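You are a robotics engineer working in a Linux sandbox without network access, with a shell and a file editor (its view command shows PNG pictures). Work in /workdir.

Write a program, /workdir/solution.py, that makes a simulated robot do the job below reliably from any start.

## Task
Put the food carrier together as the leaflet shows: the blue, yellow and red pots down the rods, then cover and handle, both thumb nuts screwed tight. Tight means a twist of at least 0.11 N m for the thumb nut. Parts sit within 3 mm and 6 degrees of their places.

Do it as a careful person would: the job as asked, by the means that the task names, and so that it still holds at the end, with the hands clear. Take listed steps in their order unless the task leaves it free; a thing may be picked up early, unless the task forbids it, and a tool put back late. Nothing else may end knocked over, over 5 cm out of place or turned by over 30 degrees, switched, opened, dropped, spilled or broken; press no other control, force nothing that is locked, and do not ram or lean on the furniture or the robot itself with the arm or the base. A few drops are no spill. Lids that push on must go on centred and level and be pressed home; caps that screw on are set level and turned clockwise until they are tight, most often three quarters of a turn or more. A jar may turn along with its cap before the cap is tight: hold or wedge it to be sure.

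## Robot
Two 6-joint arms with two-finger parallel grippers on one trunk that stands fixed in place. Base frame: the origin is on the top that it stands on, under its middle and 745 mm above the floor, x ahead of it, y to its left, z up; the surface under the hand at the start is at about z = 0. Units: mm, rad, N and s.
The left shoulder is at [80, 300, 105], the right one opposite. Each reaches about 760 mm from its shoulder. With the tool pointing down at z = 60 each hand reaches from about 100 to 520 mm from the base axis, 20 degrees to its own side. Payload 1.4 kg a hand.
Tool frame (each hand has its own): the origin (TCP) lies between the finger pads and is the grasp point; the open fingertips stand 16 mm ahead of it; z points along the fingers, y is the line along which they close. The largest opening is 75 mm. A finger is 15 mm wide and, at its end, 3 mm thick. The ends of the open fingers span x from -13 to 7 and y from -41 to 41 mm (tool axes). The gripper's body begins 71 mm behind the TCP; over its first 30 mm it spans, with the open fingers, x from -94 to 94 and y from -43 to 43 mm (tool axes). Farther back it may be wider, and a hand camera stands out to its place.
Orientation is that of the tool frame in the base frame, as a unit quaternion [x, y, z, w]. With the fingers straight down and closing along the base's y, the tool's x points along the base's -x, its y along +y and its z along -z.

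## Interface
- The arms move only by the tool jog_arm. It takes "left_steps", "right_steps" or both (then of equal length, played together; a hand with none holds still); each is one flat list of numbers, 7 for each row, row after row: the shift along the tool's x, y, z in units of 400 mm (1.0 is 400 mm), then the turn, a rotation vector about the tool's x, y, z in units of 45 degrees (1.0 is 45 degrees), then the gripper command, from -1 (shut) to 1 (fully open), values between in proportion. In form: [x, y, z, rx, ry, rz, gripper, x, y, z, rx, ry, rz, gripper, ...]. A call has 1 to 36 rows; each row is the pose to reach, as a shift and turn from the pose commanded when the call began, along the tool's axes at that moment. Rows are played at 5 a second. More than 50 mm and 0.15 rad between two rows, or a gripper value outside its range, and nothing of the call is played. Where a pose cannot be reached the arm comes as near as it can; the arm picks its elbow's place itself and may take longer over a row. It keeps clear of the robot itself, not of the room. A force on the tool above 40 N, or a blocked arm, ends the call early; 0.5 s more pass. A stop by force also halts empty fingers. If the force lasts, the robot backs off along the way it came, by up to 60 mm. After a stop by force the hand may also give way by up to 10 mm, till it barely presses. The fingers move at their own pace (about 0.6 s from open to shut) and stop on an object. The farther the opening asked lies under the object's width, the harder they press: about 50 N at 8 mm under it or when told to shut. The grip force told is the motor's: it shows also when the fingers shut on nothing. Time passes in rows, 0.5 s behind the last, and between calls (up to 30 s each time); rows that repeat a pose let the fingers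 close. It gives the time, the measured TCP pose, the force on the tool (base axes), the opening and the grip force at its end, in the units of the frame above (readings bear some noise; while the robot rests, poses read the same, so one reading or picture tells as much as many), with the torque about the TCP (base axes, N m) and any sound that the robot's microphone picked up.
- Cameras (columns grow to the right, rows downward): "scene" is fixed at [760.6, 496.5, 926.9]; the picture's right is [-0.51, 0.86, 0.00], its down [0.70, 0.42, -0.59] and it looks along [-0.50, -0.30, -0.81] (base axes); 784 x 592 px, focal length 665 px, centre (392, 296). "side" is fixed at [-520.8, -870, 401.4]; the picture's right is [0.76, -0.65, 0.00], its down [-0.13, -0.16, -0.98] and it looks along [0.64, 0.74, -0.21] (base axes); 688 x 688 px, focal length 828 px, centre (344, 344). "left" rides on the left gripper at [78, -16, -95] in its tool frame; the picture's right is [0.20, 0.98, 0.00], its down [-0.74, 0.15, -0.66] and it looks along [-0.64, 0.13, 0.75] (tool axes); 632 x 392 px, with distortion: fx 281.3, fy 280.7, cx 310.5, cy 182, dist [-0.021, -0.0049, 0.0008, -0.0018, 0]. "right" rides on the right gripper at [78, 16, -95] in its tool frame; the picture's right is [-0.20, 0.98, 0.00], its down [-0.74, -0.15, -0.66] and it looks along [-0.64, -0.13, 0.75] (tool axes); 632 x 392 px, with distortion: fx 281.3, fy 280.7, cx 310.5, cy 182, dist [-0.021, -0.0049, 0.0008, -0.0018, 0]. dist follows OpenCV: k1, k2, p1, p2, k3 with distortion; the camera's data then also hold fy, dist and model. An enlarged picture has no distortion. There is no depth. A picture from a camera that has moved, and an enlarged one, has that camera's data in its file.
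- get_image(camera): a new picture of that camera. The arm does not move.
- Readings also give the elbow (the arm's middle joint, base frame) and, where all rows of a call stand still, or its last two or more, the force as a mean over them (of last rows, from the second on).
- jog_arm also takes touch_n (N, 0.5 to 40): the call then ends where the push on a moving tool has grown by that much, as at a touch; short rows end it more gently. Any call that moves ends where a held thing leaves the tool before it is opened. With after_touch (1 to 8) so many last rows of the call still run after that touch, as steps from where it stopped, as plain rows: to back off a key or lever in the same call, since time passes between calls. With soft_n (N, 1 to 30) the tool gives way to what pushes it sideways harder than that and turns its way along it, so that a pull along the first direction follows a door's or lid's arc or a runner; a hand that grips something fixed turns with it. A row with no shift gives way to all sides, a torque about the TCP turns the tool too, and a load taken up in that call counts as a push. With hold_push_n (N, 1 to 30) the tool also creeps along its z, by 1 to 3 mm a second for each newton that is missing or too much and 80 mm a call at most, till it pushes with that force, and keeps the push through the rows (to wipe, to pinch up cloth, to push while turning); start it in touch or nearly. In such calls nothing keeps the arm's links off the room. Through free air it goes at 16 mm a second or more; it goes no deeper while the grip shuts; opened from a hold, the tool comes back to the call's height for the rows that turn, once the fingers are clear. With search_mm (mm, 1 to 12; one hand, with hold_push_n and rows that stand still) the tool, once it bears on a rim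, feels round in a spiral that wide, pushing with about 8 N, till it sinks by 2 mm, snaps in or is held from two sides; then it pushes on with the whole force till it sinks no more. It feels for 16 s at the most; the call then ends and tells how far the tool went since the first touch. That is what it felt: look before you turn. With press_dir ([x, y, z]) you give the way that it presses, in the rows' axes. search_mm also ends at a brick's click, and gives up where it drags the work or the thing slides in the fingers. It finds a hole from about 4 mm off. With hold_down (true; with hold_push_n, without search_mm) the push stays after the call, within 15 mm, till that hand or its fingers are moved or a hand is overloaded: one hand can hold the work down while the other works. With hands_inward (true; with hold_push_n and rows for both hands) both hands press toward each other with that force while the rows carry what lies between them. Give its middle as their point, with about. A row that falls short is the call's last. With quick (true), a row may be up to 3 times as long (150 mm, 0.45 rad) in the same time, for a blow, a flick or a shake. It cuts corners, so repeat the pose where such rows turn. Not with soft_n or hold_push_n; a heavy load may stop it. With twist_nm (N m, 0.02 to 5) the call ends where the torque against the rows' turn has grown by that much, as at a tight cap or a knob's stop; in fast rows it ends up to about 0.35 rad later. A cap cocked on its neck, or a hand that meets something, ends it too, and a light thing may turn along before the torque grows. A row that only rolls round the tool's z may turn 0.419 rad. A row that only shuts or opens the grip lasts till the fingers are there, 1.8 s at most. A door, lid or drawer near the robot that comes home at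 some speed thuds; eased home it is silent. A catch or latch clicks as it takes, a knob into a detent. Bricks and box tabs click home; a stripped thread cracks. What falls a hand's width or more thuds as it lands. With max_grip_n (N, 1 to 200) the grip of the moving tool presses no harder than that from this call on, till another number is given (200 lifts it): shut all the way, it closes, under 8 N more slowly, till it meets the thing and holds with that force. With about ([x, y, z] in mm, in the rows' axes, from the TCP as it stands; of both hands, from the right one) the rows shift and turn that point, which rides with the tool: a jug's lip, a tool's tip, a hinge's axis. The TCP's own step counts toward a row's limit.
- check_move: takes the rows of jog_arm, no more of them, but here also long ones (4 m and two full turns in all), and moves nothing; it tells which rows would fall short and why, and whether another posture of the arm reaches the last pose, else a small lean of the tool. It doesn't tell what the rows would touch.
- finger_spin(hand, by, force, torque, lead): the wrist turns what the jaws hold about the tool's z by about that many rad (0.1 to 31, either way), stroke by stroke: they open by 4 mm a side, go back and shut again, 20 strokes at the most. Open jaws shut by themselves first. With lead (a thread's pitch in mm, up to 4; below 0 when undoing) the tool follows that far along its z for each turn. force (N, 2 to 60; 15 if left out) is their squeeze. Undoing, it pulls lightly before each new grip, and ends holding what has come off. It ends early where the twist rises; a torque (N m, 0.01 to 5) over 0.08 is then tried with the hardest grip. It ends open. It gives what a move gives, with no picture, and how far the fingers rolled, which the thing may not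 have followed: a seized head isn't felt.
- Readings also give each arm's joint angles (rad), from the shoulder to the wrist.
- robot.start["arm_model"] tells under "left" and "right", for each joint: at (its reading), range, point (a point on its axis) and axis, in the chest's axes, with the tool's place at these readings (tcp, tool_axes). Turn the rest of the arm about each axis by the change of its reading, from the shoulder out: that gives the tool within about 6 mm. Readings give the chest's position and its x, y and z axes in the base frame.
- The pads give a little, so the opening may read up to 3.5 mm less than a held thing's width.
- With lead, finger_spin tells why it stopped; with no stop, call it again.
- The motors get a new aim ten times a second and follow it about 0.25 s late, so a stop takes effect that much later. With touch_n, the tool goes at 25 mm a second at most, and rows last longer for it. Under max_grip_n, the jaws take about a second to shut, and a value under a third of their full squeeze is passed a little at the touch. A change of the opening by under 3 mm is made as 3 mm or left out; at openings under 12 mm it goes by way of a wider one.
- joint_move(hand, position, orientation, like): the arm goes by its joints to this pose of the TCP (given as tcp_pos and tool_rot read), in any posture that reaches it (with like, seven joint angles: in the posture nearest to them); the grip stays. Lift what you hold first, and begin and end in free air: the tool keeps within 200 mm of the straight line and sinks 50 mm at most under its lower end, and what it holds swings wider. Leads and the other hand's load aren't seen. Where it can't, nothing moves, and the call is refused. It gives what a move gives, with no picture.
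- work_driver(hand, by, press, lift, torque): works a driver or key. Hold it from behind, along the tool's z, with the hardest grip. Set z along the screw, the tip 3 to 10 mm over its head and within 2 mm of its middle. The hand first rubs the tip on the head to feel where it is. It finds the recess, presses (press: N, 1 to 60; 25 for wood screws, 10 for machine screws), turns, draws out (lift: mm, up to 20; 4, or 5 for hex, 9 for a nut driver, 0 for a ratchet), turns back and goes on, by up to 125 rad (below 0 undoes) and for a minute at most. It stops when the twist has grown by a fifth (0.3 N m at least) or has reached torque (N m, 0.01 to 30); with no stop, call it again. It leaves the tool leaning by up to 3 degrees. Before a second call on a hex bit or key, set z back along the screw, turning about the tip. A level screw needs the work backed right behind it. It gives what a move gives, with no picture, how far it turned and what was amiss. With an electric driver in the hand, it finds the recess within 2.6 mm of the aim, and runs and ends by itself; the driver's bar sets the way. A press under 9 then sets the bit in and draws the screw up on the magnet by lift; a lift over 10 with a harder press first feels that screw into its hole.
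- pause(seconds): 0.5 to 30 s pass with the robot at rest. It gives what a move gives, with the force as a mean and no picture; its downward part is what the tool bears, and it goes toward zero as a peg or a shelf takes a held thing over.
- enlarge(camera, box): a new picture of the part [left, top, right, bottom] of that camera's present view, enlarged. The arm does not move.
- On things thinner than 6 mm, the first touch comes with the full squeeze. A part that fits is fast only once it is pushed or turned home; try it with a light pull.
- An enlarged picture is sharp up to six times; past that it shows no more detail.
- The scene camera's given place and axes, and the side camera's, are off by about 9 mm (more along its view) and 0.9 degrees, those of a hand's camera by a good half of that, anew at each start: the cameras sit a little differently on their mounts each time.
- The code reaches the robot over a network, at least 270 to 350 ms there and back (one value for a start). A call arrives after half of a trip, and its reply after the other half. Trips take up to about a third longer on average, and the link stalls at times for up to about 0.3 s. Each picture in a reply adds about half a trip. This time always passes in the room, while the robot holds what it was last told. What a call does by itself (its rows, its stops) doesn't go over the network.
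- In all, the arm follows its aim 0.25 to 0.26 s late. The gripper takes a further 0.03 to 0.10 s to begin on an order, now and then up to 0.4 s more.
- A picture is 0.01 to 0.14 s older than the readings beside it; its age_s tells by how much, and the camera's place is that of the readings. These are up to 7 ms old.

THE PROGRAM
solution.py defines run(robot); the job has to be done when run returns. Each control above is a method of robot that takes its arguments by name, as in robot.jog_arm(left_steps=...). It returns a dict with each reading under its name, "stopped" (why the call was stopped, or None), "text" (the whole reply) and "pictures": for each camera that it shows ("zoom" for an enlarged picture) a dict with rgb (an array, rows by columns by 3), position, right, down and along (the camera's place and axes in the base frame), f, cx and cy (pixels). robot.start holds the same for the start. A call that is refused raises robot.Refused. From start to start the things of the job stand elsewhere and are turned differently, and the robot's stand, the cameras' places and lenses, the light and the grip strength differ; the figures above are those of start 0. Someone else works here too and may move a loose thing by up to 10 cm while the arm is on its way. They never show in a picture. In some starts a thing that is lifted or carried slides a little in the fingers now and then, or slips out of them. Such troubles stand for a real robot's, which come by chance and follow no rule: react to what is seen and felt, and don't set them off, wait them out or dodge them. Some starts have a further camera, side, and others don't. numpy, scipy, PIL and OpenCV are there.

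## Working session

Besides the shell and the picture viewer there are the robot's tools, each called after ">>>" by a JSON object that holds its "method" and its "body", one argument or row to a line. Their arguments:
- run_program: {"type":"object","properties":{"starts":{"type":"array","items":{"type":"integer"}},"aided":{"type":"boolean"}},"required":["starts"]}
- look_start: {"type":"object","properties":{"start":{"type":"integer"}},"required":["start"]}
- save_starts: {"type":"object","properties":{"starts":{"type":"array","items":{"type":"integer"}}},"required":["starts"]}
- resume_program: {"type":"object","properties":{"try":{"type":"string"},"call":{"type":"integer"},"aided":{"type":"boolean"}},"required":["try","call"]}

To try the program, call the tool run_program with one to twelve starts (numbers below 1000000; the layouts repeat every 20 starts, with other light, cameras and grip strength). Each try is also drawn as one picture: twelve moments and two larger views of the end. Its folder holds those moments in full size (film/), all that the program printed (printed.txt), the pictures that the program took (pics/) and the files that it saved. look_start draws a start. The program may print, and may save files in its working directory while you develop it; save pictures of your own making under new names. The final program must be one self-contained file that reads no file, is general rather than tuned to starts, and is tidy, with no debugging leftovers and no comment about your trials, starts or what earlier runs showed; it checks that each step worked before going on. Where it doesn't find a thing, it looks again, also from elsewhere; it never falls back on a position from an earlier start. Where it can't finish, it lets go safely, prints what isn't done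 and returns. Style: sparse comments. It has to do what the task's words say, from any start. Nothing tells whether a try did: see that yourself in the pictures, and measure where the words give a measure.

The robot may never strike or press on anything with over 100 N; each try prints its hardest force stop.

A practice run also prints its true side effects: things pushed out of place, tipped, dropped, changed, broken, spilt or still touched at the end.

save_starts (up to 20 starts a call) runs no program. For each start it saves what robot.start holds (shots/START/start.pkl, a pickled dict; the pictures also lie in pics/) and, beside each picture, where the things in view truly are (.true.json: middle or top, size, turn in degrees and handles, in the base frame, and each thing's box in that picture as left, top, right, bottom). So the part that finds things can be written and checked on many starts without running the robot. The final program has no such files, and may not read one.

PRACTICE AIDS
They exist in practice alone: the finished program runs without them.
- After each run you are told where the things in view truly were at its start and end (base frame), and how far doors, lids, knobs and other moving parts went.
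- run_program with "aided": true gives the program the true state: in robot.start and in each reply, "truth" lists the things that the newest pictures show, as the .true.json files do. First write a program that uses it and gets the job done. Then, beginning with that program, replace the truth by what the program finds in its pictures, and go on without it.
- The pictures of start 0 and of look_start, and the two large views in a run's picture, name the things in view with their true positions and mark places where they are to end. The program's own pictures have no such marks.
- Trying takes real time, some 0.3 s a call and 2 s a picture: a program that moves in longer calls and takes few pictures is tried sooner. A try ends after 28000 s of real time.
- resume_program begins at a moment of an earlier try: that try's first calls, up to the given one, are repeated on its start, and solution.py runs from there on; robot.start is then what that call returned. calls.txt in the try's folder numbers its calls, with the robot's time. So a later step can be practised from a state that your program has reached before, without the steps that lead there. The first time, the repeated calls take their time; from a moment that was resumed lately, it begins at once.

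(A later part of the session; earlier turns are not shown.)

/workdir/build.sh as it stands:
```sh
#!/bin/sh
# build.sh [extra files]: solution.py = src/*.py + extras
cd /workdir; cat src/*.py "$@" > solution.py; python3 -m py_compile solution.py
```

```bash
cd /workdir && cat src/i_screw.py src/j_run.py tmp/hooks.py tmp/brief.sh
```

```text
# ------------------------------------------------------------ the thumb nuts
# The carrier stands loose. It takes about 0.2 N m to turn it on the table, so a nut that takes it along is
# tight and cannot be overturned.

GAPE = 35.0


def nut_tool(centre, heading, pitch):
    return pose(centre + 2.5 * UP) @ nut_grasp(heading, pitch)


def swing(cell, arm, nut, pitch):
    """The widest clockwise run of headings over which the open fingers can go round a nut."""
    room, centre = cell.gauge(arm, GAPE, but=[nut], beside=[]), at(cell.frame.T, [nut.end * PITCH, 0, 141])
    headings = math.atan2(*(centre - arm.seat[:3, 3])[1::-1]) + degrees(90, -91, -5)
    tools = [nut_tool(centre, heading, pitch) for heading in headings]
    runs, count = ndimage.label([rating(arm, [T, shifted(T, 7 * UP), backed(T, 30)], lambda q: room(q) - 2) > -math.inf
                                 for T in tools])
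    return max([headings[runs == k + 1] for k in range(count)] + [[]], key=len)


class Screwer:
    """The hand that is best placed for a nut, at work on it."""

    def __init__(self, cell, nut):
        self.cell, self.nut = cell, nut
        self.carrier = joined(cell.stack)
        self.sight([None])
        options = [(arm, pitch, swing(cell, arm, nut, pitch)) for arm in cell.arms.values() for pitch in degrees(15, 51, 5)]
        self.arm, self.pitch, self.swing = max(options, key=lambda option: min(len(option[2]), 26) - 8 * option[1])
        if len(self.swing) < 4:
            raise Trouble("there is no room to turn it")
        self.heading, self.gripping = self.swing[0], False

    def centre(self):
        return at(self.cell.frame.T, [self.nut.end * PITCH, 0, self.nut.local[2, 3]])

    def tool(self, heading):
        return nut_tool(self.centre(), heading, self.pitch)

    def height(self):
        """How far the nut stands above the handle's foot."""
        return self.nut.local[2, 3] - self.cell.handle.seat - 4

    def twist(self):
        """The torque against clockwise turning, about the nut's axis."""
        reply, hand = self.arm.reply, self.arm.hand
        lever = (self.arm.T[:3, 3] - self.centre()) / 1000
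        return reply[hand + "_torque"][2] + np.cross(lever, reply[hand + "_wrist_force"])[2]

    def sight(self, eyes, angle=0.0):
        """Measures carrier and nut; returns how much of the nut's last turn by an angle the carrier has shared."""
        cell, frame = self.cell, self.cell.frame
        yaw, points = yaw_of(frame.T), cell.outline([self.nut, *cell.stack[-2:]], 8 + 60 * angle)
        views = [(eye, view) for eye in eyes if (view := cell.picture(eye, points))]
        frame.loosen(TOUCHED)
        for part in cell.stack[-2:]:
            part.loosen(0.1 * SEATED)

        def agreement(T):
            covs = [cell.belief.relate(frame, cell.aim(view, eye, cell.stack))[2] for eye, view in views]
            return sum(fit(view, self.carrier, T, T, cov, 2.0).matched() for (_, view), cov in zip(views, covs))

        if angle > 0:
            ways = [turned(frame.T, -a * UP, self.centre()) for a in np.arange(0, angle + 0.025, 0.025)]
            frame.local = ways[np.argmax([agreement(T) - 0.002 * k for k, T in enumerate(ways)])]
            frame.loosen(TOUCHED)
        seen = [cell.sight_carrier(view, eye) | bool(cell.sight(view, eye, self.nut)) for eye, view in views]
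        if not any(seen) and len(eyes) > 1:
            raise Trouble("the carrier is not where it was")
        return wrap(yaw - yaw_of(frame.T))

    def come(self):
        """Brings the open fingers round the nut."""
        self.cell.park(self.cell.other(self.arm))
        self.cell.travel(self.arm, self.arm.solve(backed(self.tool(self.heading), 28)), GAPE)
        self.sight([None, self.arm])
        self.arm.glide(backed(self.tool(self.heading), 8), 8.0)

    def arc(self, heading, step, grip):
        arm = self.arm
        headings = np.linspace(self.heading, heading, 2 + int(abs(heading - self.heading) / 0.08))[1:]
        postures = [arm.solve(self.tool(h)) for h in headings]
        if min(map(slack, postures)) < 0:
            raise Trouble("it is out of reach")
        arm.play(arm.pace([arm.q] + postures, step), not self.gripping, grip)
        self.heading = heading + wrap(math.atan2(-arm.T[0, 1], arm.T[1, 1]) - heading)

    def turn(self, angle, step):
        """Turns the nut clockwise by up to an angle, with a new grip if the swing is used up."""
        if self.gripping and self.heading - self.swing[-1] < min(angle, 0.2):
            self.gripping = False
            self.arc(self.swing[0], 40.0, GAPE)
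        grip = None if self.gripping else 0.0
        if not self.gripping:
            self.sight([None, self.arm])
            self.arm.settle(self.tool(self.heading), 1.8, 2)
        before, self.gripping = self.heading, True
        self.arc(max(self.swing[-1], self.heading - angle), step, grip)
        if not holds(self.arm, self.nut):
            raise Trouble("the fingers missed it")
        return before - self.heading

    def advance(self, angle):
        self.nut.local = shifted(self.nut.local, -angle / (2 * math.pi) * THREAD_LEAD * UP)
        self.nut.loosen(spread(0.03, 0.05 * angle, 0, 0))

    def run_down(self):
        """Turns the nut down till it all but touches the handle."""
        for _ in range(120):
            left = (self.height() - 0.5) * 2 * math.pi / THREAD_LEAD
            if left < 0.4:
                return
            angle = self.turn(left, 34.0)
            along = self.sight([None, self.arm], angle) if self.twist() > 0.18 else 0.0
            self.advance(angle - along)
            if along > 0.1 and self.height() < 2:
                return
        raise Trouble("it does not go down")

    def tighten(self, twist):
        """Turns in steps that shorten as the twist (at first a guess) rises, till the carrier turns along.
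        Returns how far the nut went."""
        went = shared = 0.0
        while went < 20:
            before, angle = twist, self.turn(float(np.interp(twist, [0.08, 0.17], [0.35, 0.1])), 10.0)
            twist, along = self.twist(), self.sight([None, self.arm], angle)
            shared = shared + along if along > 0.2 * angle else 0.0
            self.advance(angle - along)
            if shared > (0.04 if twist > 0.18 else 0.14) or min(twist, before) > 0.28:
                if self.height() > 1:
                    raise Trouble("it sticks above the handle")
                return went
            went += max(angle - along, 0.02)
        raise Trouble("it does not get tight")


def screw(cell, nut, job):
    """Does a job on a nut, starting over after each mishap."""
    for _ in range(6):
        try:
            screwer = Screwer(cell, nut)
            screwer.come()
            result = job(screwer)
            withdraw(screwer.arm, GAPE)
            return result
        except Trouble as trouble:
            print(f"{nut.name}: {trouble}")
            recover(cell)
            with contextlib.suppress(Trouble):
                find_carrier(cell)
    raise Trouble(f"the {nut.name} is not tight")


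def screw_down(cell):
    """Both nuts go down before either is tightened, or the cover would be levered up on the other side.
    Then each is tried with a new grip till it goes no further."""
    first, second = cell.nuts
    screw(cell, first, Screwer.run_down)
    screw(cell, second, lambda screwer: (screwer.run_down(), screwer.tighten(0.1)))
    screw(cell, first, lambda screwer: screwer.tighten(0.1))
    doubtful = [second, first]
    for _ in range(3):
        doubtful = [nut for nut in doubtful if screw(cell, nut, lambda screwer: screwer.tighten(0.2)) > 0.7]
    if doubtful:
        raise Trouble(f"the {doubtful[0].name} does not stay tight")


# ------------------------------------------------------------------ the job

def stack_up(cell):
    take_stock(cell)
    inspect(cell, min(cell.arms.values(), key=lambda arm: abs(arm.seat[1, 3] - cell.frame.T[1, 3])), cell.frame)
    for part in (*cell.pots, cell.cover, cell.handle):
        mount(cell, part)
        cell.stack.append(part)
    for nut in cell.nuts:
        mount(cell, nut)


def clear_away(cell):
    """Puts down whatever is still held and takes both hands away."""
    for arm in cell.arms.values():
        with contextlib.suppress(Trouble):
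            if arm.load:
                set_down(cell, arm, range(len(arm.load.shape.rests)))
        with contextlib.suppress(Trouble):
            cell.park(arm)


def run(robot):
    cell = Cell(robot)
    try:
        stack_up(cell)
        screw_down(cell)
        print("The food carrier is put together and both thumb nuts are tight.")
    except Trouble as trouble:
        loose = [p.name for p in cell.parts if cell.frame not in (p, p.parent)]
        print(f"Not done: {trouble}. Not on the rods: {', '.join(loose) or 'nothing'}. The nuts may not be tight.")
    clear_away(cell)


# ======== dev hooks
import pickle, time, traceback, builtins
np.set_printoptions(precision=2, suppress=True, linewidth=200)
STATE = {}
def say(*a):
    with open("log.txt", "a") as f: builtins.print("%5.0f" % STATE.get("t", 0), "c%d" % STATE.get("calls", 0), *a, file=f)
def print(*a): say("PRINT", *a)
def desc(T): return "(%.1f %.1f %.1f yaw %.1f tilt %.1f)" % (*T[:3, 3], math.degrees(yaw_of(T)), math.degrees(tilt_of(T)))
def overlay(trace, tag):
    v = trace.view; im = (255*(v.rgb/255.)**0.75).astype("uint8").copy()
    if len(trace.P):
        for p, m in zip(v.project(at(trace.T, trace.P))[0], trace.match):
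            cv2.circle(im, tuple(int(x) for x in np.clip(p, -999, 2000)*16), 18, (0,255,0) if m > .5 else (255,0,255), -1, cv2.LINE_AA, 4)
    n = STATE["n"] = STATE.get("n", -1) + 1
    cv2.putText(im, f"{n} {tag}", (4, 16), 0, 0.55, (255, 255, 0), 1); cv2.imwrite(f"o{n:03d}.jpg", im[:, :, ::-1], [1, 80]); return n
def truth(part):
    key = {POT: part.name.replace(" pot", " enamel pot"), COVER: "enamel cover", HANDLE: "carrying handle", NUT: "thumb nut", FRAME: "carrier frame"}[part.shape]
    mid = at(part.T, [0, 0, {POT: 21.5, COVER: 14.5, HANDLE: 27, NUT: 8, FRAME: 76.5}[part.shape]])
    c = [t for t in STATE.get("truth", []) if key in t["name"]]
    if not c: return ""
    t = min(c, key=lambda t: norm(mid - t["centre"])); return "TRUE %s yaw %s tilt %s err %s" % (t["centre"], t["yaw"], t.get("tilt"), (mid - t["centre"]).round(1))
def wrap_fn(owner, name, before=None, after=None):
    f = getattr(owner, name) if owner else globals()[name]
    def g(*a, **k):
        b = before(*a, **k) if before else None; t = time.process_time()
        r = f(*a, **k); STATE["cpu"] = time.process_time() - t
        if after: after(r, b, *a, **k)
        return r
    setattr(owner, name, g) if owner else globals().__setitem__(name, g)
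def _set(k, v): STATE[k] = v
wrap_fn(None, "lock", after=lambda r, b, *a: _set("last", r))
def _sight(r, b, self, view, arm, part, slop=None):
    t = STATE["last"]
    if r is None and t is not None and t.share > 0.25: say("  miss", part.name, arm.hand if arm else "scene", "#%d q %.2f s %.1f share %.2f all %.2f" % (overlay(t, "MISS " + part.name), t.quality(), t.surprise, t.share, t.matched()))
wrap_fn(Cell, "sight", lambda *a: _set("last", None), _sight)
def _update(r, before, self, node, camera, trace):
    name = getattr(node, "name", "fingers"); who = camera.parent.hand if camera.parent else "scene"
    say("  see", name, who, "#%d q %.2f s %.1f sh %.2f%s" % (overlay(trace, name + " " + who), trace.quality(), trace.surprise, trace.share, " lug %.2f/%.0f" % (trace.matched(trace.lug), trace.weight[trace.lug].sum()) if trace.shape.lugs < 99 else ""), "d", drift(trace.T, before)[:3].round(1), "%.1f" % math.degrees(gap(trace.T, before)[1]), desc(node.T))
wrap_fn(Belief, "update", lambda self, node, *a: node.T, _update)
wrap_fn(Node, "loosen", lambda self, cov: say("  LOOSEN", getattr(self, "name", "")) if cov[0, 0] > 8 else None)
def _hear(r, b, self, reply):
    if reply["stopped"] or "reach" in reply["text"]: say("!!", reply["stopped"] or [l for l in reply["text"].split("\n") if "reach" in l], "| gap", self.opening, "F", reply[self.hand + "_wrist_force"], desc(self.T), "load", self.load and desc(self.load.T))
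wrap_fn(Arm, "hear", after=_hear)
def _matches(r, b, cell, view, camera, part, middle, extent, count, *g):
    say("  matches", part.name, np.round(middle), extent, [("%.2f" % t.quality(), rest_of(t.shape, t.T), tuple(int(x) for x in t.T[:2, 3])) for t in r[:5]], "%.1fs" % STATE["cpu"])
wrap_fn(None, "matches", after=_matches)
wrap_fn(None, "survey", lambda cell, wanted: say("SURVEY", [p.name for p in wanted]), lambda r, b, cell, wanted: [say("found", p.name, desc(p.T), "%.2f" % p.tint, truth(p)) for p in wanted])
wrap_fn(None, "find_trays", after=lambda r, b, cell: say("TRAYS", [desc(T) for T in cell.trays], [(t["centre"], t["yaw"]) for t in STATE.get("truth", []) if t["name"] in ("cover tray", "pot tray")], [(p.name, "%.2f" % p.tint, truth(p)[-22:]) for p in cell.pots]))
wrap_fn(None, "find_carrier", lambda cell: say("FIND CARRIER"), lambda r, b, cell: say("carrier", desc(cell.frame.T), truth(cell.frame)))
wrap_fn(None, "misfit", after=lambda r, b, *a: r[0] < 20 and say("misfit %.2f" % r[0], r[1]))
def _step(r, b, self, T, arms, goals):
    say("STEP", self.part.name, desc(T), list(goals), *((r[0], r[1].hand, "pitch %.0f" % math.degrees(math.atan2(-r[3][2, 0], -r[3][2, 2]))) if r else ("none",)), "%.1fs" % STATE["cpu"])
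wrap_fn(Planner, "step", after=_step)
wrap_fn(None, "take", lambda cell, arm, part, *a: say("TAKE", part.name, arm.hand, desc(part.T), truth(part)), lambda r, b, cell, arm, part, spin, G: say("held", arm.opening, drift(inv(part.local), G)[:3].round(1), np.degrees(drift(inv(part.local), G)[3:]).round(1)))
wrap_fn(None, "release", lambda arm, parent, rise: say("RELEASE", arm.load.name, desc(inv(parent.T) @ arm.load.T if parent else arm.load.T)))
wrap_fn(None, "post_watcher", after=lambda r, b, *a: say("watcher", r and desc(r.camera.T)))
wrap_fn(None, "settled", after=lambda r, b, cell, eyes, part: say("SETTLED", part.name, r, "frame", desc(cell.frame.T), truth(part)))
wrap_fn(None, "mount", after=lambda r, b, cell, part: checkpoint(cell, part.name.split()[0]))
wrap_fn(Screwer, "__init__", after=lambda r, b, self, *a: say("SCREWER", self.nut.name, self.arm.hand, round(math.degrees(self.pitch)), np.degrees(self.swing[[0, -1]]).round()))
wrap_fn(Screwer, "sight", after=lambda r, b, self, eyes, angle=0: say("along %.1f of %.1f" % (math.degrees(r), math.degrees(angle)), "yaw %.1f" % math.degrees(yaw_of(self.cell.frame.T)), "true", [t["yaw"] for t in STATE.get("truth", []) if "frame" in t["name"] or "carrying" in t["name"]], "%.1fs" % STATE["cpu"]))
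def _turn(r, b, self, angle, step):
    say("turn", self.arm.hand, "%.0f of %.0f" % (math.degrees(r), math.degrees(angle)), "twist %.3f" % self.twist(), "height %.2f" % self.height(), "F", np.array(self.arm.reply[self.arm.hand + "_wrist_force"]), self.arm.opening, "frame %.1f %.1f %.1f" % (*self.cell.frame.T[:2, 3], math.degrees(yaw_of(self.cell.frame.T))))
wrap_fn(Screwer, "turn", after=_turn)
wrap_fn(Screwer, "tighten", after=lambda r, b, self, t: say("TIGHT", self.nut.name, "went %.2f" % r, "twist %.3f" % self.twist(), "frame", desc(self.cell.frame.T)))

class Counting:
    def __init__(self, robot): self._r = robot; self.start = robot.start; self.Refused = robot.Refused; STATE.setdefault("calls", 0)
    def __getattr__(self, name):
        f = getattr(self._r, name)
        def call(**k):
            STATE["calls"] += 1; r = f(**k); STATE["t"] = r.get("time_s", STATE.get("t", 0))
            if r.get("truth"):
                new = {t["name"] for t in r["truth"]}; STATE["truth"] = r["truth"] + [t for t in STATE.get("truth", []) if t["name"] not in new]
            extra = [l for l in r.get("text", "").split("\n") if "sound" in l or "heard" in l]
            if extra: say("SOUND", extra)
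            return r
        return call
SHAPES = dict(POT=POT, COVER=COVER, HANDLE=HANDLE, FRAME=FRAME, NUT=NUT)
class Pk(pickle.Pickler):
    def persistent_id(self, o):
        if isinstance(o, Counting): return "robot"
        if isinstance(o, Shape): return next((k for k, v in SHAPES.items() if v is o), None)
        if isinstance(o, type) and o.__name__ in ("Cell", "Arm", "Belief", "Node", "Part", "Lens", "Screwer"): return "class " + o.__name__
def checkpoint(cell, tag):
    for a in cell.arms.values():
        if hasattr(a, "reply"): a.reply = {x: y for x, y in a.reply.items() if x != "pictures"}
    with open(f"cp_{tag}.pkl", "wb") as f: Pk(f).dump((cell, STATE["calls"]))
    say("CHECKPOINT", tag)
def restore(robot, path):
    class Up(pickle.Unpickler):
        def persistent_load(self, k): return robot if k == "robot" else globals()[k[6:]] if k.startswith("class ") else SHAPES[k]
    cell, STATE["calls"] = Up(open(path, "rb")).load()
    r = robot.start
    for a in cell.arms.values():
        g = gap(a.pose_in(r), forward(a.hand, a.reading)); say("restore", a.hand, g)
        if g[0] > 6 or g[1] > 0.04: a.hear(r); a.command = a.pose_in(r)
    return cell
wrap_fn(None, "recover", lambda cell: say("TROUBLE at", " < ".join(f.name for f in traceback.extract_tb(__import__("sys").exc_info()[2])[::-1] if f.name != "g")), lambda r, b, cell: checkpoint(cell, "rec%d" % STATE["calls"]))
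_run = run
def run(robot):
    try: _run(Counting(robot))
    except Exception: say("CRASH", traceback.format_exc())
#!/bin/sh
# brief.sh run start [pattern]
f=/workdir/runs/$1_start$2/log.txt
grep -E "${3:-PRINT|TROUBLE|!!|CRASH|SOUND|TRAYS|SETTLED|FIND|TIGHT|Error|SURVEY}" $f | cut -c1-${4:-210}
```

```bash
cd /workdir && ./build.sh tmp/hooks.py
```

```text
(no output)
```

>>> {"method": "run_program", "body": {
  "starts": [0,1,3,5,10,13,14,15,16,17,18,19],
  "aided": true
}}

```text
start 0: the program ran to its end; ended at 1845 s after 910 calls; force stops 0; side effects: none; picture: runs/030_start0/film.png
truly, at the start (base frame, mm): carrier frame middle [389.0, 76.0, 76.0], turned 127.0 degrees; blue enamel pot middle [320.0, -133.0, 27.0], turned 0.0 degrees; yellow enamel pot middle [308.0, 550.0, 27.0], turned 0.0 degrees; red enamel pot middle [307.0, 400.0, 27.0], turned 0.0 degrees; enamel cover middle [320.0, -283.0, 20.0], turned 0.0 degrees; carrying handle middle [442.0, 475.0, 32.0], turned -90.0 degrees; thumb nut middle [452.0, -148.0, 13.0], turned -90.0 degrees; thumb nut middle [452.0, -228.0, 13.0], turned -90.0 degrees; cover tray middle [355.0, -208.0, 6.0], turned -90.0 degrees; pot tray middle [342.0, 475.0, 6.0], turned -90.0 degrees; food carrier leaflet middle [605.0, 127.0, 133.0], turned -90.0 degrees; linen tray middle [505.0, -203.0, -157.0], turned -90.0 degrees; brown carton front bottom flap middle [86.0, 237.0, -161.0], turned to 0.0 degrees (shut 90.0, open 0.0)
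truly, at the end (base frame, mm): carrier frame middle [374.0, 66.0, 76.0], turned 80.0 degrees; blue enamel pot middle [375.0, 65.0, 27.0], turned -100.0 degrees; yellow enamel pot middle [375.0, 67.0, 67.0], turned -100.0 degrees; red enamel pot middle [374.0, 67.0, 107.0], turned -100.0 degrees; enamel cover middle [374.0, 66.0, 137.0], turned 80.0 degrees; carrying handle middle [374.0, 66.0, 164.0], turned 80.0 degrees; thumb nut middle [362.0, -5.0, 149.0], turned -105.0 degrees; thumb nut middle [387.0, 137.0, 149.0], turned -36.0 degrees; pot tray middle [342.0, 475.0, 6.0], turned -90.0 degrees; cover tray middle [355.0, -208.0, 6.0], turned -90.0 degrees; balcony door left sash middle [289.0, 741.0, 362.0], slid to 0.0 (shut 0.0, open 600.0); food carrier leaflet middle [605.0, 127.0, 133.0], turned -90.0 degrees
truly, parts that move: brown carton front bottom flap turns from 90 (shut) to 0 (open) degrees: 0 at the start, 0 to 0 on the way, 0 at the end; balcony door left sash slides from 0 (shut) to 600 (open) mm: 0 at the start, 0 to 0 on the way, 0 at the end

start 1: the program ran to its end; ended at 1753 s after 852 calls; force stops 0; side effects: none; picture: runs/030_start1/film.png
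truly, at the start (base frame, mm): carrier frame middle [389.0, 165.0, 76.0], turned -72.0 degrees; blue enamel pot middle [320.0, -83.0, 27.0], turned 0.0 degrees; yellow enamel pot middle [305.0, 605.0, 27.0], turned 2.0 degrees; red enamel pot middle [310.0, 455.0, 27.0], turned 2.0 degrees; enamel cover middle [320.0, -233.0, 20.0], turned 0.0 degrees; carrying handle middle [443.0, 535.0, 32.0], turned -88.0 degrees; thumb nut middle [452.0, -98.0, 13.0], turned -90.0 degrees; thumb nut middle [452.0, -178.0, 13.0], turned -90.0 degrees; cover tray middle [355.0, -158.0, 6.0], turned -90.0 degrees; food carrier leaflet middle [609.0, 262.0, 133.0], turned -91.0 degrees; pot tray middle [343.0, 532.0, 6.0], turned -88.0 degrees; pane tray middle [200.0, -153.0, -149.0], turned -90.0 degrees
truly, at the end (base frame, mm): carrier frame middle [366.0, 146.0, 76.0], turned -127.0 degrees; blue enamel pot middle [367.0, 145.0, 27.0], turned -127.0 degrees; yellow enamel pot middle [365.0, 145.0, 67.0], turned -127.0 degrees; red enamel pot middle [365.0, 145.0, 107.0], turned -127.0 degrees; enamel cover middle [365.0, 145.0, 137.0], turned 53.0 degrees; carrying handle middle [366.0, 145.0, 164.0], turned 52.0 degrees; thumb nut middle [323.0, 88.0, 149.0], turned 114.0 degrees; thumb nut middle [409.0, 203.0, 149.0], turned -147.0 degrees; pot tray middle [343.0, 532.0, 6.0], turned -88.0 degrees; cover tray middle [355.0, -158.0, 6.0], turned -90.0 degrees; food carrier leaflet middle [609.0, 262.0, 133.0], turned -91.0 degrees; balcony door left sash middle [289.0, 791.0, 362.0], slid to 0.0 (shut 0.0, open 600.0)
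truly, parts that move: balcony door left sash slides from 0 (shut) to 600 (open) mm: 0 at the start, 0 to 0 on the way, 0 at the end

start 3: the program ran to its end; ended at 673 s after 342 calls; force stops 0; side effects: none; picture: runs/030_start3/film.png
truly, at the start (base frame, mm): carrier frame middle [400.0, 175.0, 76.0], turned 80.0 degrees; blue enamel pot middle [320.0, -133.0, 27.0], turned 0.0 degrees; yellow enamel pot middle [320.0, 537.0, 27.0], turned 0.0 degrees; red enamel pot middle [320.0, 387.0, 27.0], turned 0.0 degrees; enamel cover middle [320.0, -283.0, 20.0], turned 0.0 degrees; carrying handle middle [455.0, 462.0, 32.0], turned -90.0 degrees; thumb nut middle [452.0, -148.0, 13.0], turned -90.0 degrees; thumb nut middle [452.0, -228.0, 13.0], turned -90.0 degrees; cover tray middle [355.0, -208.0, 6.0], turned -90.0 degrees; pot tray middle [355.0, 462.0, 6.0], turned -90.0 degrees; grooved pillar middle [296.0, -313.0, -110.0], turned -90.0 degrees; food carrier leaflet middle [605.0, 127.0, 133.0], turned -90.0 degrees; grooved pillar middle [232.0, -313.0, -110.0], turned -90.0 degrees; linen tray middle [505.0, -203.0, -157.0], turned -90.0 degrees; grooved pillar middle [168.0, -313.0, -110.0], turned -90.0 degrees; pane tray middle [200.0, -203.0, -149.0], turned -90.0 degrees
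truly, at the end (base frame, mm): carrier frame middle [400.0, 174.0, 76.0], turned 80.0 degrees; blue enamel pot middle [400.0, 175.0, 28.0], turned 81.0 degrees; yellow enamel pot middle [401.0, 174.0, 68.0], turned -100.0 degrees; red enamel pot middle [400.0, 173.0, 108.0], turned -100.0 degrees; enamel cover middle [259.0, -3.0, 21.0], turned 0.0 degrees; carrying handle middle [455.0, 462.0, 32.0], turned -90.0 degrees; thumb nut middle [452.0, -148.0, 13.0], turned -90.0 degrees; thumb nut middle [452.0, -228.0, 13.0], turned -90.0 degrees; cover tray middle [355.0, -208.0, 6.0], turned -90.0 degrees; grooved pillar middle [296.0, -313.0, -110.0], turned -90.0 degrees; grooved pillar middle [232.0, -313.0, -110.0], turned -90.0 degrees; pot tray middle [355.0, 462.0, 6.0], turned -90.0 degrees; grooved pillar middle [168.0, -313.0, -110.0], turned -90.0 degrees; grooved pillar middle [104.0, -313.0, -110.0], turned -90.0 degrees; pane tray middle [200.0, -203.0, -149.0], turned -90.0 degrees; balcony door left sash middle [289.0, 741.0, 362.0], slid to 0.0 (shut 0.0, open 600.0)
truly, parts that move: balcony door left sash slides from 0 (shut) to 600 (open) mm: 0 at the start, 0 to 0 on the way, 0 at the end

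start 5: the program ran to its end; ended at 2016 s after 1016 calls; force stops 0; side effects: none; picture: runs/030_start5/film.png
truly, at the start (base frame, mm): carrier frame middle [385.0, 116.0, 76.0], turned 9.0 degrees; blue enamel pot middle [320.0, -133.0, 27.0], turned 0.0 degrees; yellow enamel pot middle [310.0, 545.0, 27.0], turned -2.0 degrees; red enamel pot middle [279.0, 397.0, 27.0], turned -173.0 degrees; enamel cover middle [320.0, -283.0, 20.0], turned 0.0 degrees; carrying handle middle [442.0, 465.0, 32.0], turned -92.0 degrees; thumb nut middle [452.0, -148.0, 13.0], turned -90.0 degrees; thumb nut middle [452.0, -228.0, 13.0], turned -90.0 degrees; cover tray middle [355.0, -208.0, 6.0], turned -90.0 degrees; pot tray middle [342.0, 469.0, 6.0], turned -92.0 degrees; grooved pillar middle [296.0, -313.0, -110.0], turned -90.0 degrees; food carrier leaflet middle [605.0, 127.0, 133.0], turned -90.0 degrees; linen tray middle [505.0, -203.0, -157.0], turned -90.0 degrees; pane tray middle [200.0, -203.0, -149.0], turned -90.0 degrees
truly, at the end (base frame, mm): carrier frame middle [381.0, 131.0, 76.0], turned -13.0 degrees; blue enamel pot middle [380.0, 131.0, 27.0], turned -13.0 degrees; yellow enamel pot middle [381.0, 131.0, 67.0], turned -13.0 degrees; red enamel pot middle [381.0, 132.0, 107.0], turned 167.0 degrees; enamel cover middle [380.0, 131.0, 137.0], turned -13.0 degrees; carrying handle middle [381.0, 130.0, 164.0], turned 166.0 degrees; thumb nut middle [451.0, 114.0, 149.0], turned -129.0 degrees; thumb nut middle [310.0, 148.0, 149.0], turned -133.0 degrees; pot tray middle [342.0, 469.0, 6.0], turned -92.0 degrees; cover tray middle [355.0, -208.0, 6.0], turned -90.0 degrees; grooved pillar middle [296.0,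 -313.0, -110.0], turned -90.0 degrees; balcony door left sash middle [289.0, 741.0, 362.0], slid to 0.0 (shut 0.0, open 600.0); food carrier leaflet middle [605.0, 127.0, 133.0], turned -90.0 degrees
truly, parts that move: balcony door left sash slides from 0 (shut) to 600 (open) mm: 0 at the start, 0 to 0 on the way, 0 at the end

start 10: the program ran to its end; ended at 1987 s after 1042 calls; force stops 0; side effects: none; picture: runs/030_start10/film.png
truly, at the start (base frame, mm): carrier frame middle [390.0, 73.0, 76.0], turned -19.0 degrees; blue enamel pot middle [320.0, -133.0, 27.0], turned 0.0 degrees; yellow enamel pot middle [320.0, 537.0, 27.0], turned 0.0 degrees; red enamel pot middle [301.0, 380.0, 27.0], turned 13.0 degrees; enamel cover middle [320.0, -283.0, 20.0], turned 0.0 degrees; carrying handle middle [455.0, 462.0, 32.0], turned -90.0 degrees; thumb nut middle [452.0, -148.0, 13.0], turned -90.0 degrees; thumb nut middle [452.0, -228.0, 13.0], turned -90.0 degrees; cover tray middle [355.0, -208.0, 6.0], turned -90.0 degrees; pot tray middle [355.0, 462.0, 6.0], turned -90.0 degrees; grooved pillar middle [296.0, -313.0, -110.0], turned -90.0 degrees; food carrier leaflet middle [605.0, 127.0, 133.0], turned -90.0 degrees; grooved pillar middle [232.0, -313.0, -110.0], turned -90.0 degrees; linen tray middle [505.0, -203.0, -157.0], turned -90.0 degrees; pane tray middle [200.0, -203.0, -149.0], turned -90.0 degrees
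truly, at the end (base frame, mm): carrier frame middle [391.0, 89.0, 76.0], turned -45.0 degrees; blue enamel pot middle [390.0, 89.0, 27.0], turned -45.0 degrees; yellow enamel pot middle [391.0, 89.0, 67.0], turned -45.0 degrees; red enamel pot middle [392.0, 89.0, 107.0], turned -45.0 degrees; enamel cover middle [390.0, 90.0, 137.0], turned -45.0 degrees; carrying handle middle [392.0, 90.0, 164.0], turned 135.0 degrees; thumb nut middle [442.0, 39.0, 149.0], turned -156.0 degrees; thumb nut middle [339.0, 140.0, 149.0], turned -35.0 degrees; pot tray middle [355.0, 462.0, 6.0], turned -90.0 degrees; cover tray middle [355.0, -208.0, 6.0], turned -90.0 degrees; grooved pillar middle [296.0, -313.0, -110.0], turned -90.0 degrees; grooved pillar middle [232.0, -313.0, -110.0], turned -90.0 degrees; balcony door left sash middle [289.0, 741.0, 362.0], slid to 0.0 (shut 0.0, open 600.0); food carrier leaflet middle [605.0, 127.0, 133.0], turned -90.0 degrees
truly, parts that move: balcony door left sash slides from 0 (shut) to 600 (open) mm: 0 at the start, 0 to 0 on the way, 0 at the end

start 13: the program ran to its end; ended at 1883 s after 835 calls; force stops 0; side effects: none; picture: runs/030_start13/film.png
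truly, at the start (base frame, mm): carrier frame middle [368.0, 158.0, 76.0], turned -81.0 degrees; blue enamel pot middle [320.0, -133.0, 27.0], turned 0.0 degrees; yellow enamel pot middle [320.0, 537.0, 27.0], turned 0.0 degrees; red enamel pot middle [320.0, 387.0, 27.0], turned 0.0 degrees; enamel cover middle [320.0, -283.0, 20.0], turned 0.0 degrees; carrying handle middle [455.0, 462.0, 32.0], turned -90.0 degrees; thumb nut middle [452.0, -148.0, 13.0], turned -90.0 degrees; thumb nut middle [452.0, -228.0, 13.0], turned -90.0 degrees; cover tray middle [355.0, -208.0, 6.0], turned -90.0 degrees; pot tray middle [355.0, 462.0, 6.0], turned -90.0 degrees; grooved pillar middle [296.0, -313.0, -110.0], turned -90.0 degrees; food carrier leaflet middle [609.0, 120.0, 133.0], turned -90.0 degrees; grooved pillar middle [232.0, -313.0, -110.0], turned -90.0 degrees; folded teal t-shirt middle [506.0, -198.0, -127.0], turned -89.0 degrees; folded teal t-shirt middle [505.0, -206.0, -148.0], turned -91.0 degrees; linen tray middle [505.0, -203.0, -157.0], turned -90.0 degrees
truly, at the end (base frame, mm): carrier frame middle [366.0, 152.0, 76.0], turned -102.0 degrees; blue enamel pot middle [367.0, 153.0, 27.0], turned 78.0 degrees; yellow enamel pot middle [366.0, 152.0, 67.0], turned -102.0 degrees; red enamel pot middle [366.0, 152.0, 107.0], turned -102.0 degrees; enamel cover middle [365.0, 153.0, 137.0], turned 78.0 degrees; carrying handle middle [365.0, 152.0, 164.0], turned 78.0 degrees; thumb nut middle [351.0, 82.0, 149.0], turned -39.0 degrees; thumb nut middle [380.0, 223.0, 149.0], turned -31.0 degrees; pot tray middle [355.0, 462.0, 6.0], turned -90.0 degrees; cover tray middle [355.0, -208.0, 6.0], turned -90.0 degrees; grooved pillar middle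 [296.0, -313.0, -110.0], turned -90.0 degrees; grooved pillar middle [232.0, -313.0, -110.0], turned -90.0 degrees; grooved pillar middle [168.0, -313.0, -110.0], turned -90.0 degrees; balcony door left sash middle [289.0, 741.0, 362.0], slid to 0.0 (shut 0.0, open 600.0); food carrier leaflet middle [609.0, 120.0, 133.0], turned -90.0 degrees; pane tray middle [200.0, -203.0, -149.0], turned -90.0 degrees
truly, parts that move: balcony door left sash slides from 0 (shut) to 600 (open) mm: 0 at the start, 0 to 0 on the way, 0 at the end

start 14: the program ran to its end; ended at 1749 s after 805 calls; force stops 0; side effects: none; picture: runs/030_start14/film.png
truly, at the start (base frame, mm): carrier frame middle [392.0, 142.0, 76.0], turned -97.0 degrees; blue enamel pot middle [320.0, -133.0, 27.0], turned 0.0 degrees; yellow enamel pot middle [300.0, 543.0, 27.0], turned -1.0 degrees; red enamel pot middle [260.0, 382.0, 27.0], turned -88.0 degrees; enamel cover middle [320.0, -283.0, 20.0], turned 0.0 degrees; carrying handle middle [434.0, 466.0, 32.0], turned -91.0 degrees; thumb nut middle [452.0, -148.0, 13.0], turned -90.0 degrees; thumb nut middle [452.0, -228.0, 13.0], turned -90.0 degrees; cover tray middle [355.0, -208.0, 6.0], turned -90.0 degrees; pot tray middle [334.0, 467.0, 6.0], turned -91.0 degrees; food carrier leaflet middle [605.0, 127.0, 133.0], turned -90.0 degrees
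truly, at the end (base frame, mm): carrier frame middle [381.0, 144.0, 76.0], turned -124.0 degrees; blue enamel pot middle [382.0, 145.0, 27.0], turned 56.0 degrees; yellow enamel pot middle [382.0, 144.0, 67.0], turned -124.0 degrees; red enamel pot middle [382.0, 144.0, 107.0], turned -124.0 degrees; enamel cover middle [382.0, 144.0, 137.0], turned 56.0 degrees; carrying handle middle [383.0, 144.0, 164.0], turned -124.0 degrees; thumb nut middle [422.0, 204.0, 149.0], turned -117.0 degrees; thumb nut middle [341.0, 85.0, 149.0], turned -72.0 degrees; pot tray middle [334.0, 467.0, 6.0], turned -91.0 degrees; cover tray middle [355.0, -208.0, 6.0], turned -90.0 degrees; balcony door left sash middle [289.0, 741.0, 362.0], slid to 0.0 (shut 0.0, open 600.0); food carrier leaflet middle [605.0, 127.0, 133.0], turned -90.0 degrees
truly, parts that move: balcony door left sash slides from 0 (shut) to 600 (open) mm: 0 at the start, 0 to 0 on the way, 0 at the end

start 15: the program ran to its end; ended at 191 s after 145 calls; force stops 0; side effects: none; picture: runs/030_start15/film.png
truly, at the start (base frame, mm): carrier frame middle [382.0, 63.0, 76.0], turned 109.0 degrees; blue enamel pot middle [320.0, -183.0, 27.0], turned 0.0 degrees; yellow enamel pot middle [312.0, 516.0, 27.0], turned -2.0 degrees; red enamel pot middle [308.0, 366.0, 27.0], turned -2.0 degrees; enamel cover middle [320.0, -333.0, 20.0], turned 0.0 degrees; carrying handle middle [445.0, 437.0, 32.0], turned -92.0 degrees; thumb nut middle [452.0, -198.0, 13.0], turned -90.0 degrees; thumb nut middle [452.0, -278.0, 13.0], turned -90.0 degrees; cover tray middle [355.0, -258.0, 6.0], turned -90.0 degrees; pot tray middle [345.0, 440.0, 6.0], turned -92.0 degrees; food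 carrier leaflet middle [609.0, 160.0, 133.0], turned -90.0 degrees; weights tray middle [505.0, 402.0, -282.0], turned -90.0 degrees
truly, at the end (base frame, mm): carrier frame middle [383.0, 63.0, 76.0], turned 109.0 degrees; blue enamel pot middle [383.0, 63.0, 28.0], turned -72.0 degrees; yellow enamel pot middle [312.0, 516.0, 27.0], turned -2.0 degrees; red enamel pot middle [308.0, 366.0, 27.0], turned -2.0 degrees; enamel cover middle [320.0, -333.0, 20.0], turned 0.0 degrees; carrying handle middle [445.0, 437.0, 32.0], turned -92.0 degrees; thumb nut middle [452.0, -198.0, 13.0], turned -90.0 degrees; thumb nut middle [452.0, -278.0, 13.0], turned -90.0 degrees; cover tray middle [355.0, -258.0, 6.0], turned -90.0 degrees; pot tray middle [345.0, 440.0, 6.0], turned -92.0 degrees; balcony door left sash middle [289.0, 691.0, 362.0], slid to 0.0 (shut 0.0, open 600.0); food carrier leaflet middle [609.0, 160.0, 133.0], turned -90.0 degrees
truly, parts that move: balcony door left sash slides from 0 (shut) to 600 (open) mm: 0 at the start, 0 to 0 on the way, 0 at the end

start 16: the program ran to its end; ended at 1695 s after 784 calls; force stops 0; side effects: none; picture: runs/030_start16/film.png
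truly, at the start (base frame, mm): carrier frame middle [387.0, 164.0, 76.0], turned -74.0 degrees; blue enamel pot middle [320.0, -133.0, 27.0], turned 0.0 degrees; yellow enamel pot middle [320.0, 537.0, 27.0], turned 0.0 degrees; red enamel pot middle [320.0, 387.0, 27.0], turned 0.0 degrees; enamel cover middle [320.0, -283.0, 20.0], turned 0.0 degrees; carrying handle middle [455.0, 462.0, 32.0], turned -90.0 degrees; thumb nut middle [452.0, -148.0, 13.0], turned -90.0 degrees; thumb nut middle [452.0, -228.0, 13.0], turned -90.0 degrees; cover tray middle [355.0, -208.0, 6.0], turned -90.0 degrees; pot tray middle [355.0, 462.0, 6.0], turned -90.0 degrees; food carrier leaflet middle [607.0, 121.0, 133.0], turned -89.0 degrees
truly, at the end (base frame, mm): carrier frame middle [373.0, 152.0, 76.0], turned -104.0 degrees; blue enamel pot middle [373.0, 152.0, 27.0], turned -104.0 degrees; yellow enamel pot middle [373.0, 151.0, 67.0], turned -104.0 degrees; red enamel pot middle [374.0, 152.0, 107.0], turned -104.0 degrees; enamel cover middle [374.0, 152.0, 137.0], turned 76.0 degrees; carrying handle middle [374.0, 153.0, 164.0], turned 76.0 degrees; thumb nut middle [391.0, 222.0, 149.0], turned -110.0 degrees; thumb nut middle [355.0, 82.0, 149.0], turned -73.0 degrees; pot tray middle [355.0, 462.0, 6.0], turned -90.0 degrees; cover tray middle [355.0, -208.0, 6.0], turned -90.0 degrees; balcony door left sash middle [289.0, 741.0, 362.0], slid to 0.0 (shut 0.0, open 600.0); food carrier leaflet middle [607.0, 121.0, 133.0], turned -89.0 degrees
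truly, parts that move: balcony door left sash slides from 0 (shut) to 600 (open) mm: 0 at the start, 0 to 0 on the way, 0 at the end

start 17: the program ran to its end; ended at 1979 s after 943 calls; force stops 0; side effects: none; picture: runs/030_start17/film.png
truly, at the start (base frame, mm): carrier frame middle [395.0, 165.0, 76.0], turned 90.0 degrees; blue enamel pot middle [320.0, -133.0, 27.0], turned 0.0 degrees; yellow enamel pot middle [320.0, 537.0, 27.0], turned 0.0 degrees; red enamel pot middle [320.0, 387.0, 27.0], turned 0.0 degrees; enamel cover middle [320.0, -283.0, 20.0], turned 0.0 degrees; carrying handle middle [455.0, 462.0, 32.0], turned -90.0 degrees; thumb nut middle [452.0, -148.0, 13.0], turned -90.0 degrees; thumb nut middle [452.0, -228.0, 13.0], turned -90.0 degrees; cover tray middle [355.0, -208.0, 6.0], turned -90.0 degrees; pot tray middle [355.0, 462.0, 6.0], turned -90.0 degrees; food carrier leaflet middle [605.0, 127.0, 133.0], turned -90.0 degrees; pane tray middle [200.0, -203.0, -149.0], turned -90.0 degrees
truly, at the end (base frame, mm): carrier frame middle [373.0, 172.0, 76.0], turned 30.0 degrees; blue enamel pot middle [374.0, 171.0, 27.0], turned 30.0 degrees; yellow enamel pot middle [373.0, 171.0, 67.0], turned -150.0 degrees; red enamel pot middle [373.0, 172.0, 107.0], turned -149.0 degrees; enamel cover middle [374.0, 172.0, 137.0], turned 30.0 degrees; carrying handle middle [374.0, 172.0, 164.0], turned -150.0 degrees; thumb nut middle [311.0, 135.0, 149.0], turned -149.0 degrees; thumb nut middle [435.0, 208.0, 149.0], turned 40.0 degrees; pot tray middle [355.0, 462.0, 6.0], turned -90.0 degrees; cover tray middle [355.0, -208.0, 6.0], turned -90.0 degrees; balcony door left sash middle [289.0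, 741.0, 362.0], slid to 0.0 (shut 0.0, open 600.0); food carrier leaflet middle [605.0, 127.0, 133.0], turned -90.0 degrees; pane tray middle [200.0, -203.0, -149.0], turned -90.0 degrees
truly, parts that move: balcony door left sash slides from 0 (shut) to 600 (open) mm: 0 at the start, 0 to 0 on the way, 0 at the end

start 18: the program ran to its end; ended at 1778 s after 920 calls; force stops 0; side effects: none; picture: runs/030_start18/film.png
truly, at the start (base frame, mm): carrier frame middle [376.0, 121.0, 76.0], turned -73.0 degrees; blue enamel pot middle [317.0, -146.0, 27.0], turned 0.0 degrees; yellow enamel pot middle [320.0, 537.0, 27.0], turned 0.0 degrees; red enamel pot middle [320.0, 387.0, 27.0], turned 0.0 degrees; enamel cover middle [317.0, -296.0, 20.0], turned 0.0 degrees; carrying handle middle [455.0, 462.0, 32.0], turned -90.0 degrees; thumb nut middle [449.0, -161.0, 13.0], turned -90.0 degrees; thumb nut middle [449.0, -241.0, 13.0], turned -90.0 degrees; cover tray middle [352.0, -221.0, 6.0], turned -90.0 degrees; pot tray middle [355.0, 462.0, 6.0], turned -90.0 degrees; food carrier leaflet middle [605.0, 127.0, 133.0], turned -90.0 degrees
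truly, at the end (base frame, mm): carrier frame middle [357.0, 112.0, 76.0], turned -115.0 degrees; blue enamel pot middle [358.0, 111.0, 27.0], turned -115.0 degrees; yellow enamel pot middle [358.0, 111.0, 67.0], turned -115.0 degrees; red enamel pot middle [357.0, 111.0, 107.0], turned -115.0 degrees; enamel cover middle [357.0, 112.0, 137.0], turned 65.0 degrees; carrying handle middle [357.0, 111.0, 164.0], turned 65.0 degrees; thumb nut middle [387.0, 177.0, 149.0], turned -170.0 degrees; thumb nut middle [327.0, 46.0, 149.0], turned 172.0 degrees; cover tray middle [352.0, -221.0, 6.0], turned -90.0 degrees; pot tray middle [355.0, 462.0, 6.0], turned -90.0 degrees; balcony door left sash middle [289.0, 741.0, 362.0], slid to 0.0 (shut 0.0, open 600.0); food carrier leaflet middle [605.0, 127.0, 133.0], turned -90.0 degrees
truly, parts that move: balcony door left sash slides from 0 (shut) to 600 (open) mm: 0 at the start, 0 to 0 on the way, 0 at the end

start 19: the program ran to its end; ended at 1788 s after 857 calls; force stops 0; side effects: none; picture: runs/030_start19/film.png
truly, at the start (base frame, mm): carrier frame middle [378.0, 155.0, 76.0], turned 74.0 degrees; blue enamel pot middle [320.0, -133.0, 27.0], turned 0.0 degrees; yellow enamel pot middle [320.0, 537.0, 27.0], turned 0.0 degrees; red enamel pot middle [320.0, 387.0, 27.0], turned 0.0 degrees; enamel cover middle [320.0, -283.0, 20.0], turned 0.0 degrees; carrying handle middle [455.0, 462.0, 32.0], turned -90.0 degrees; thumb nut middle [452.0, -148.0, 13.0], turned -90.0 degrees; thumb nut middle [452.0, -228.0, 13.0], turned -90.0 degrees; cover tray middle [355.0, -208.0, 6.0], turned -90.0 degrees; pot tray middle [355.0, 462.0, 6.0], turned -90.0 degrees; grooved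 pillar middle [296.0, -313.0, -110.0], turned -90.0 degrees; food carrier leaflet middle [609.0, 125.0, 133.0], turned -89.0 degrees; grooved pillar middle [232.0, -313.0, -110.0], turned -90.0 degrees; folded teal t-shirt middle [506.0, -198.0, -127.0], turned -89.0 degrees; folded teal t-shirt middle [505.0, -206.0, -148.0], turned -91.0 degrees; linen tray middle [505.0, -203.0, -157.0], turned -90.0 degrees
truly, at the end (base frame, mm): carrier frame middle [367.0, 147.0, 76.0], turned 32.0 degrees; blue enamel pot middle [367.0, 146.0, 27.0], turned 31.0 degrees; yellow enamel pot middle [367.0, 146.0, 67.0], turned -149.0 degrees; red enamel pot middle [368.0, 147.0, 107.0], turned -149.0 degrees; enamel cover middle [366.0, 147.0, 137.0], turned 31.0 degrees; carrying handle middle [366.0, 147.0, 164.0], turned -148.0 degrees; thumb nut middle [306.0, 109.0, 149.0], turned -119.0 degrees; thumb nut middle [428.0, 185.0, 149.0], turned -74.0 degrees; pot tray middle [355.0, 462.0, 6.0], turned -90.0 degrees; cover tray middle [355.0, -208.0, 6.0], turned -90.0 degrees; grooved pillar middle [296.0, -313.0, -110.0], turned -90.0 degrees; grooved pillar middle [232.0, -313.0, -110.0], turned -90.0 degrees; grooved pillar middle [168.0, -313.0, -110.0], turned -90.0 degrees; balcony door left sash middle [289.0, 741.0, 362.0], slid to 0.0 (shut 0.0, open 600.0); grooved pillar middle [104.0, -313.0, -110.0], turned -90.0 degrees; food carrier leaflet middle [609.0, 125.0, 133.0], turned -89.0 degrees
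truly, parts that move: balcony door left sash slides from 0 (shut) to 600 (open) mm: 0 at the start, 0 to 0 on the way, 0 at the end
```

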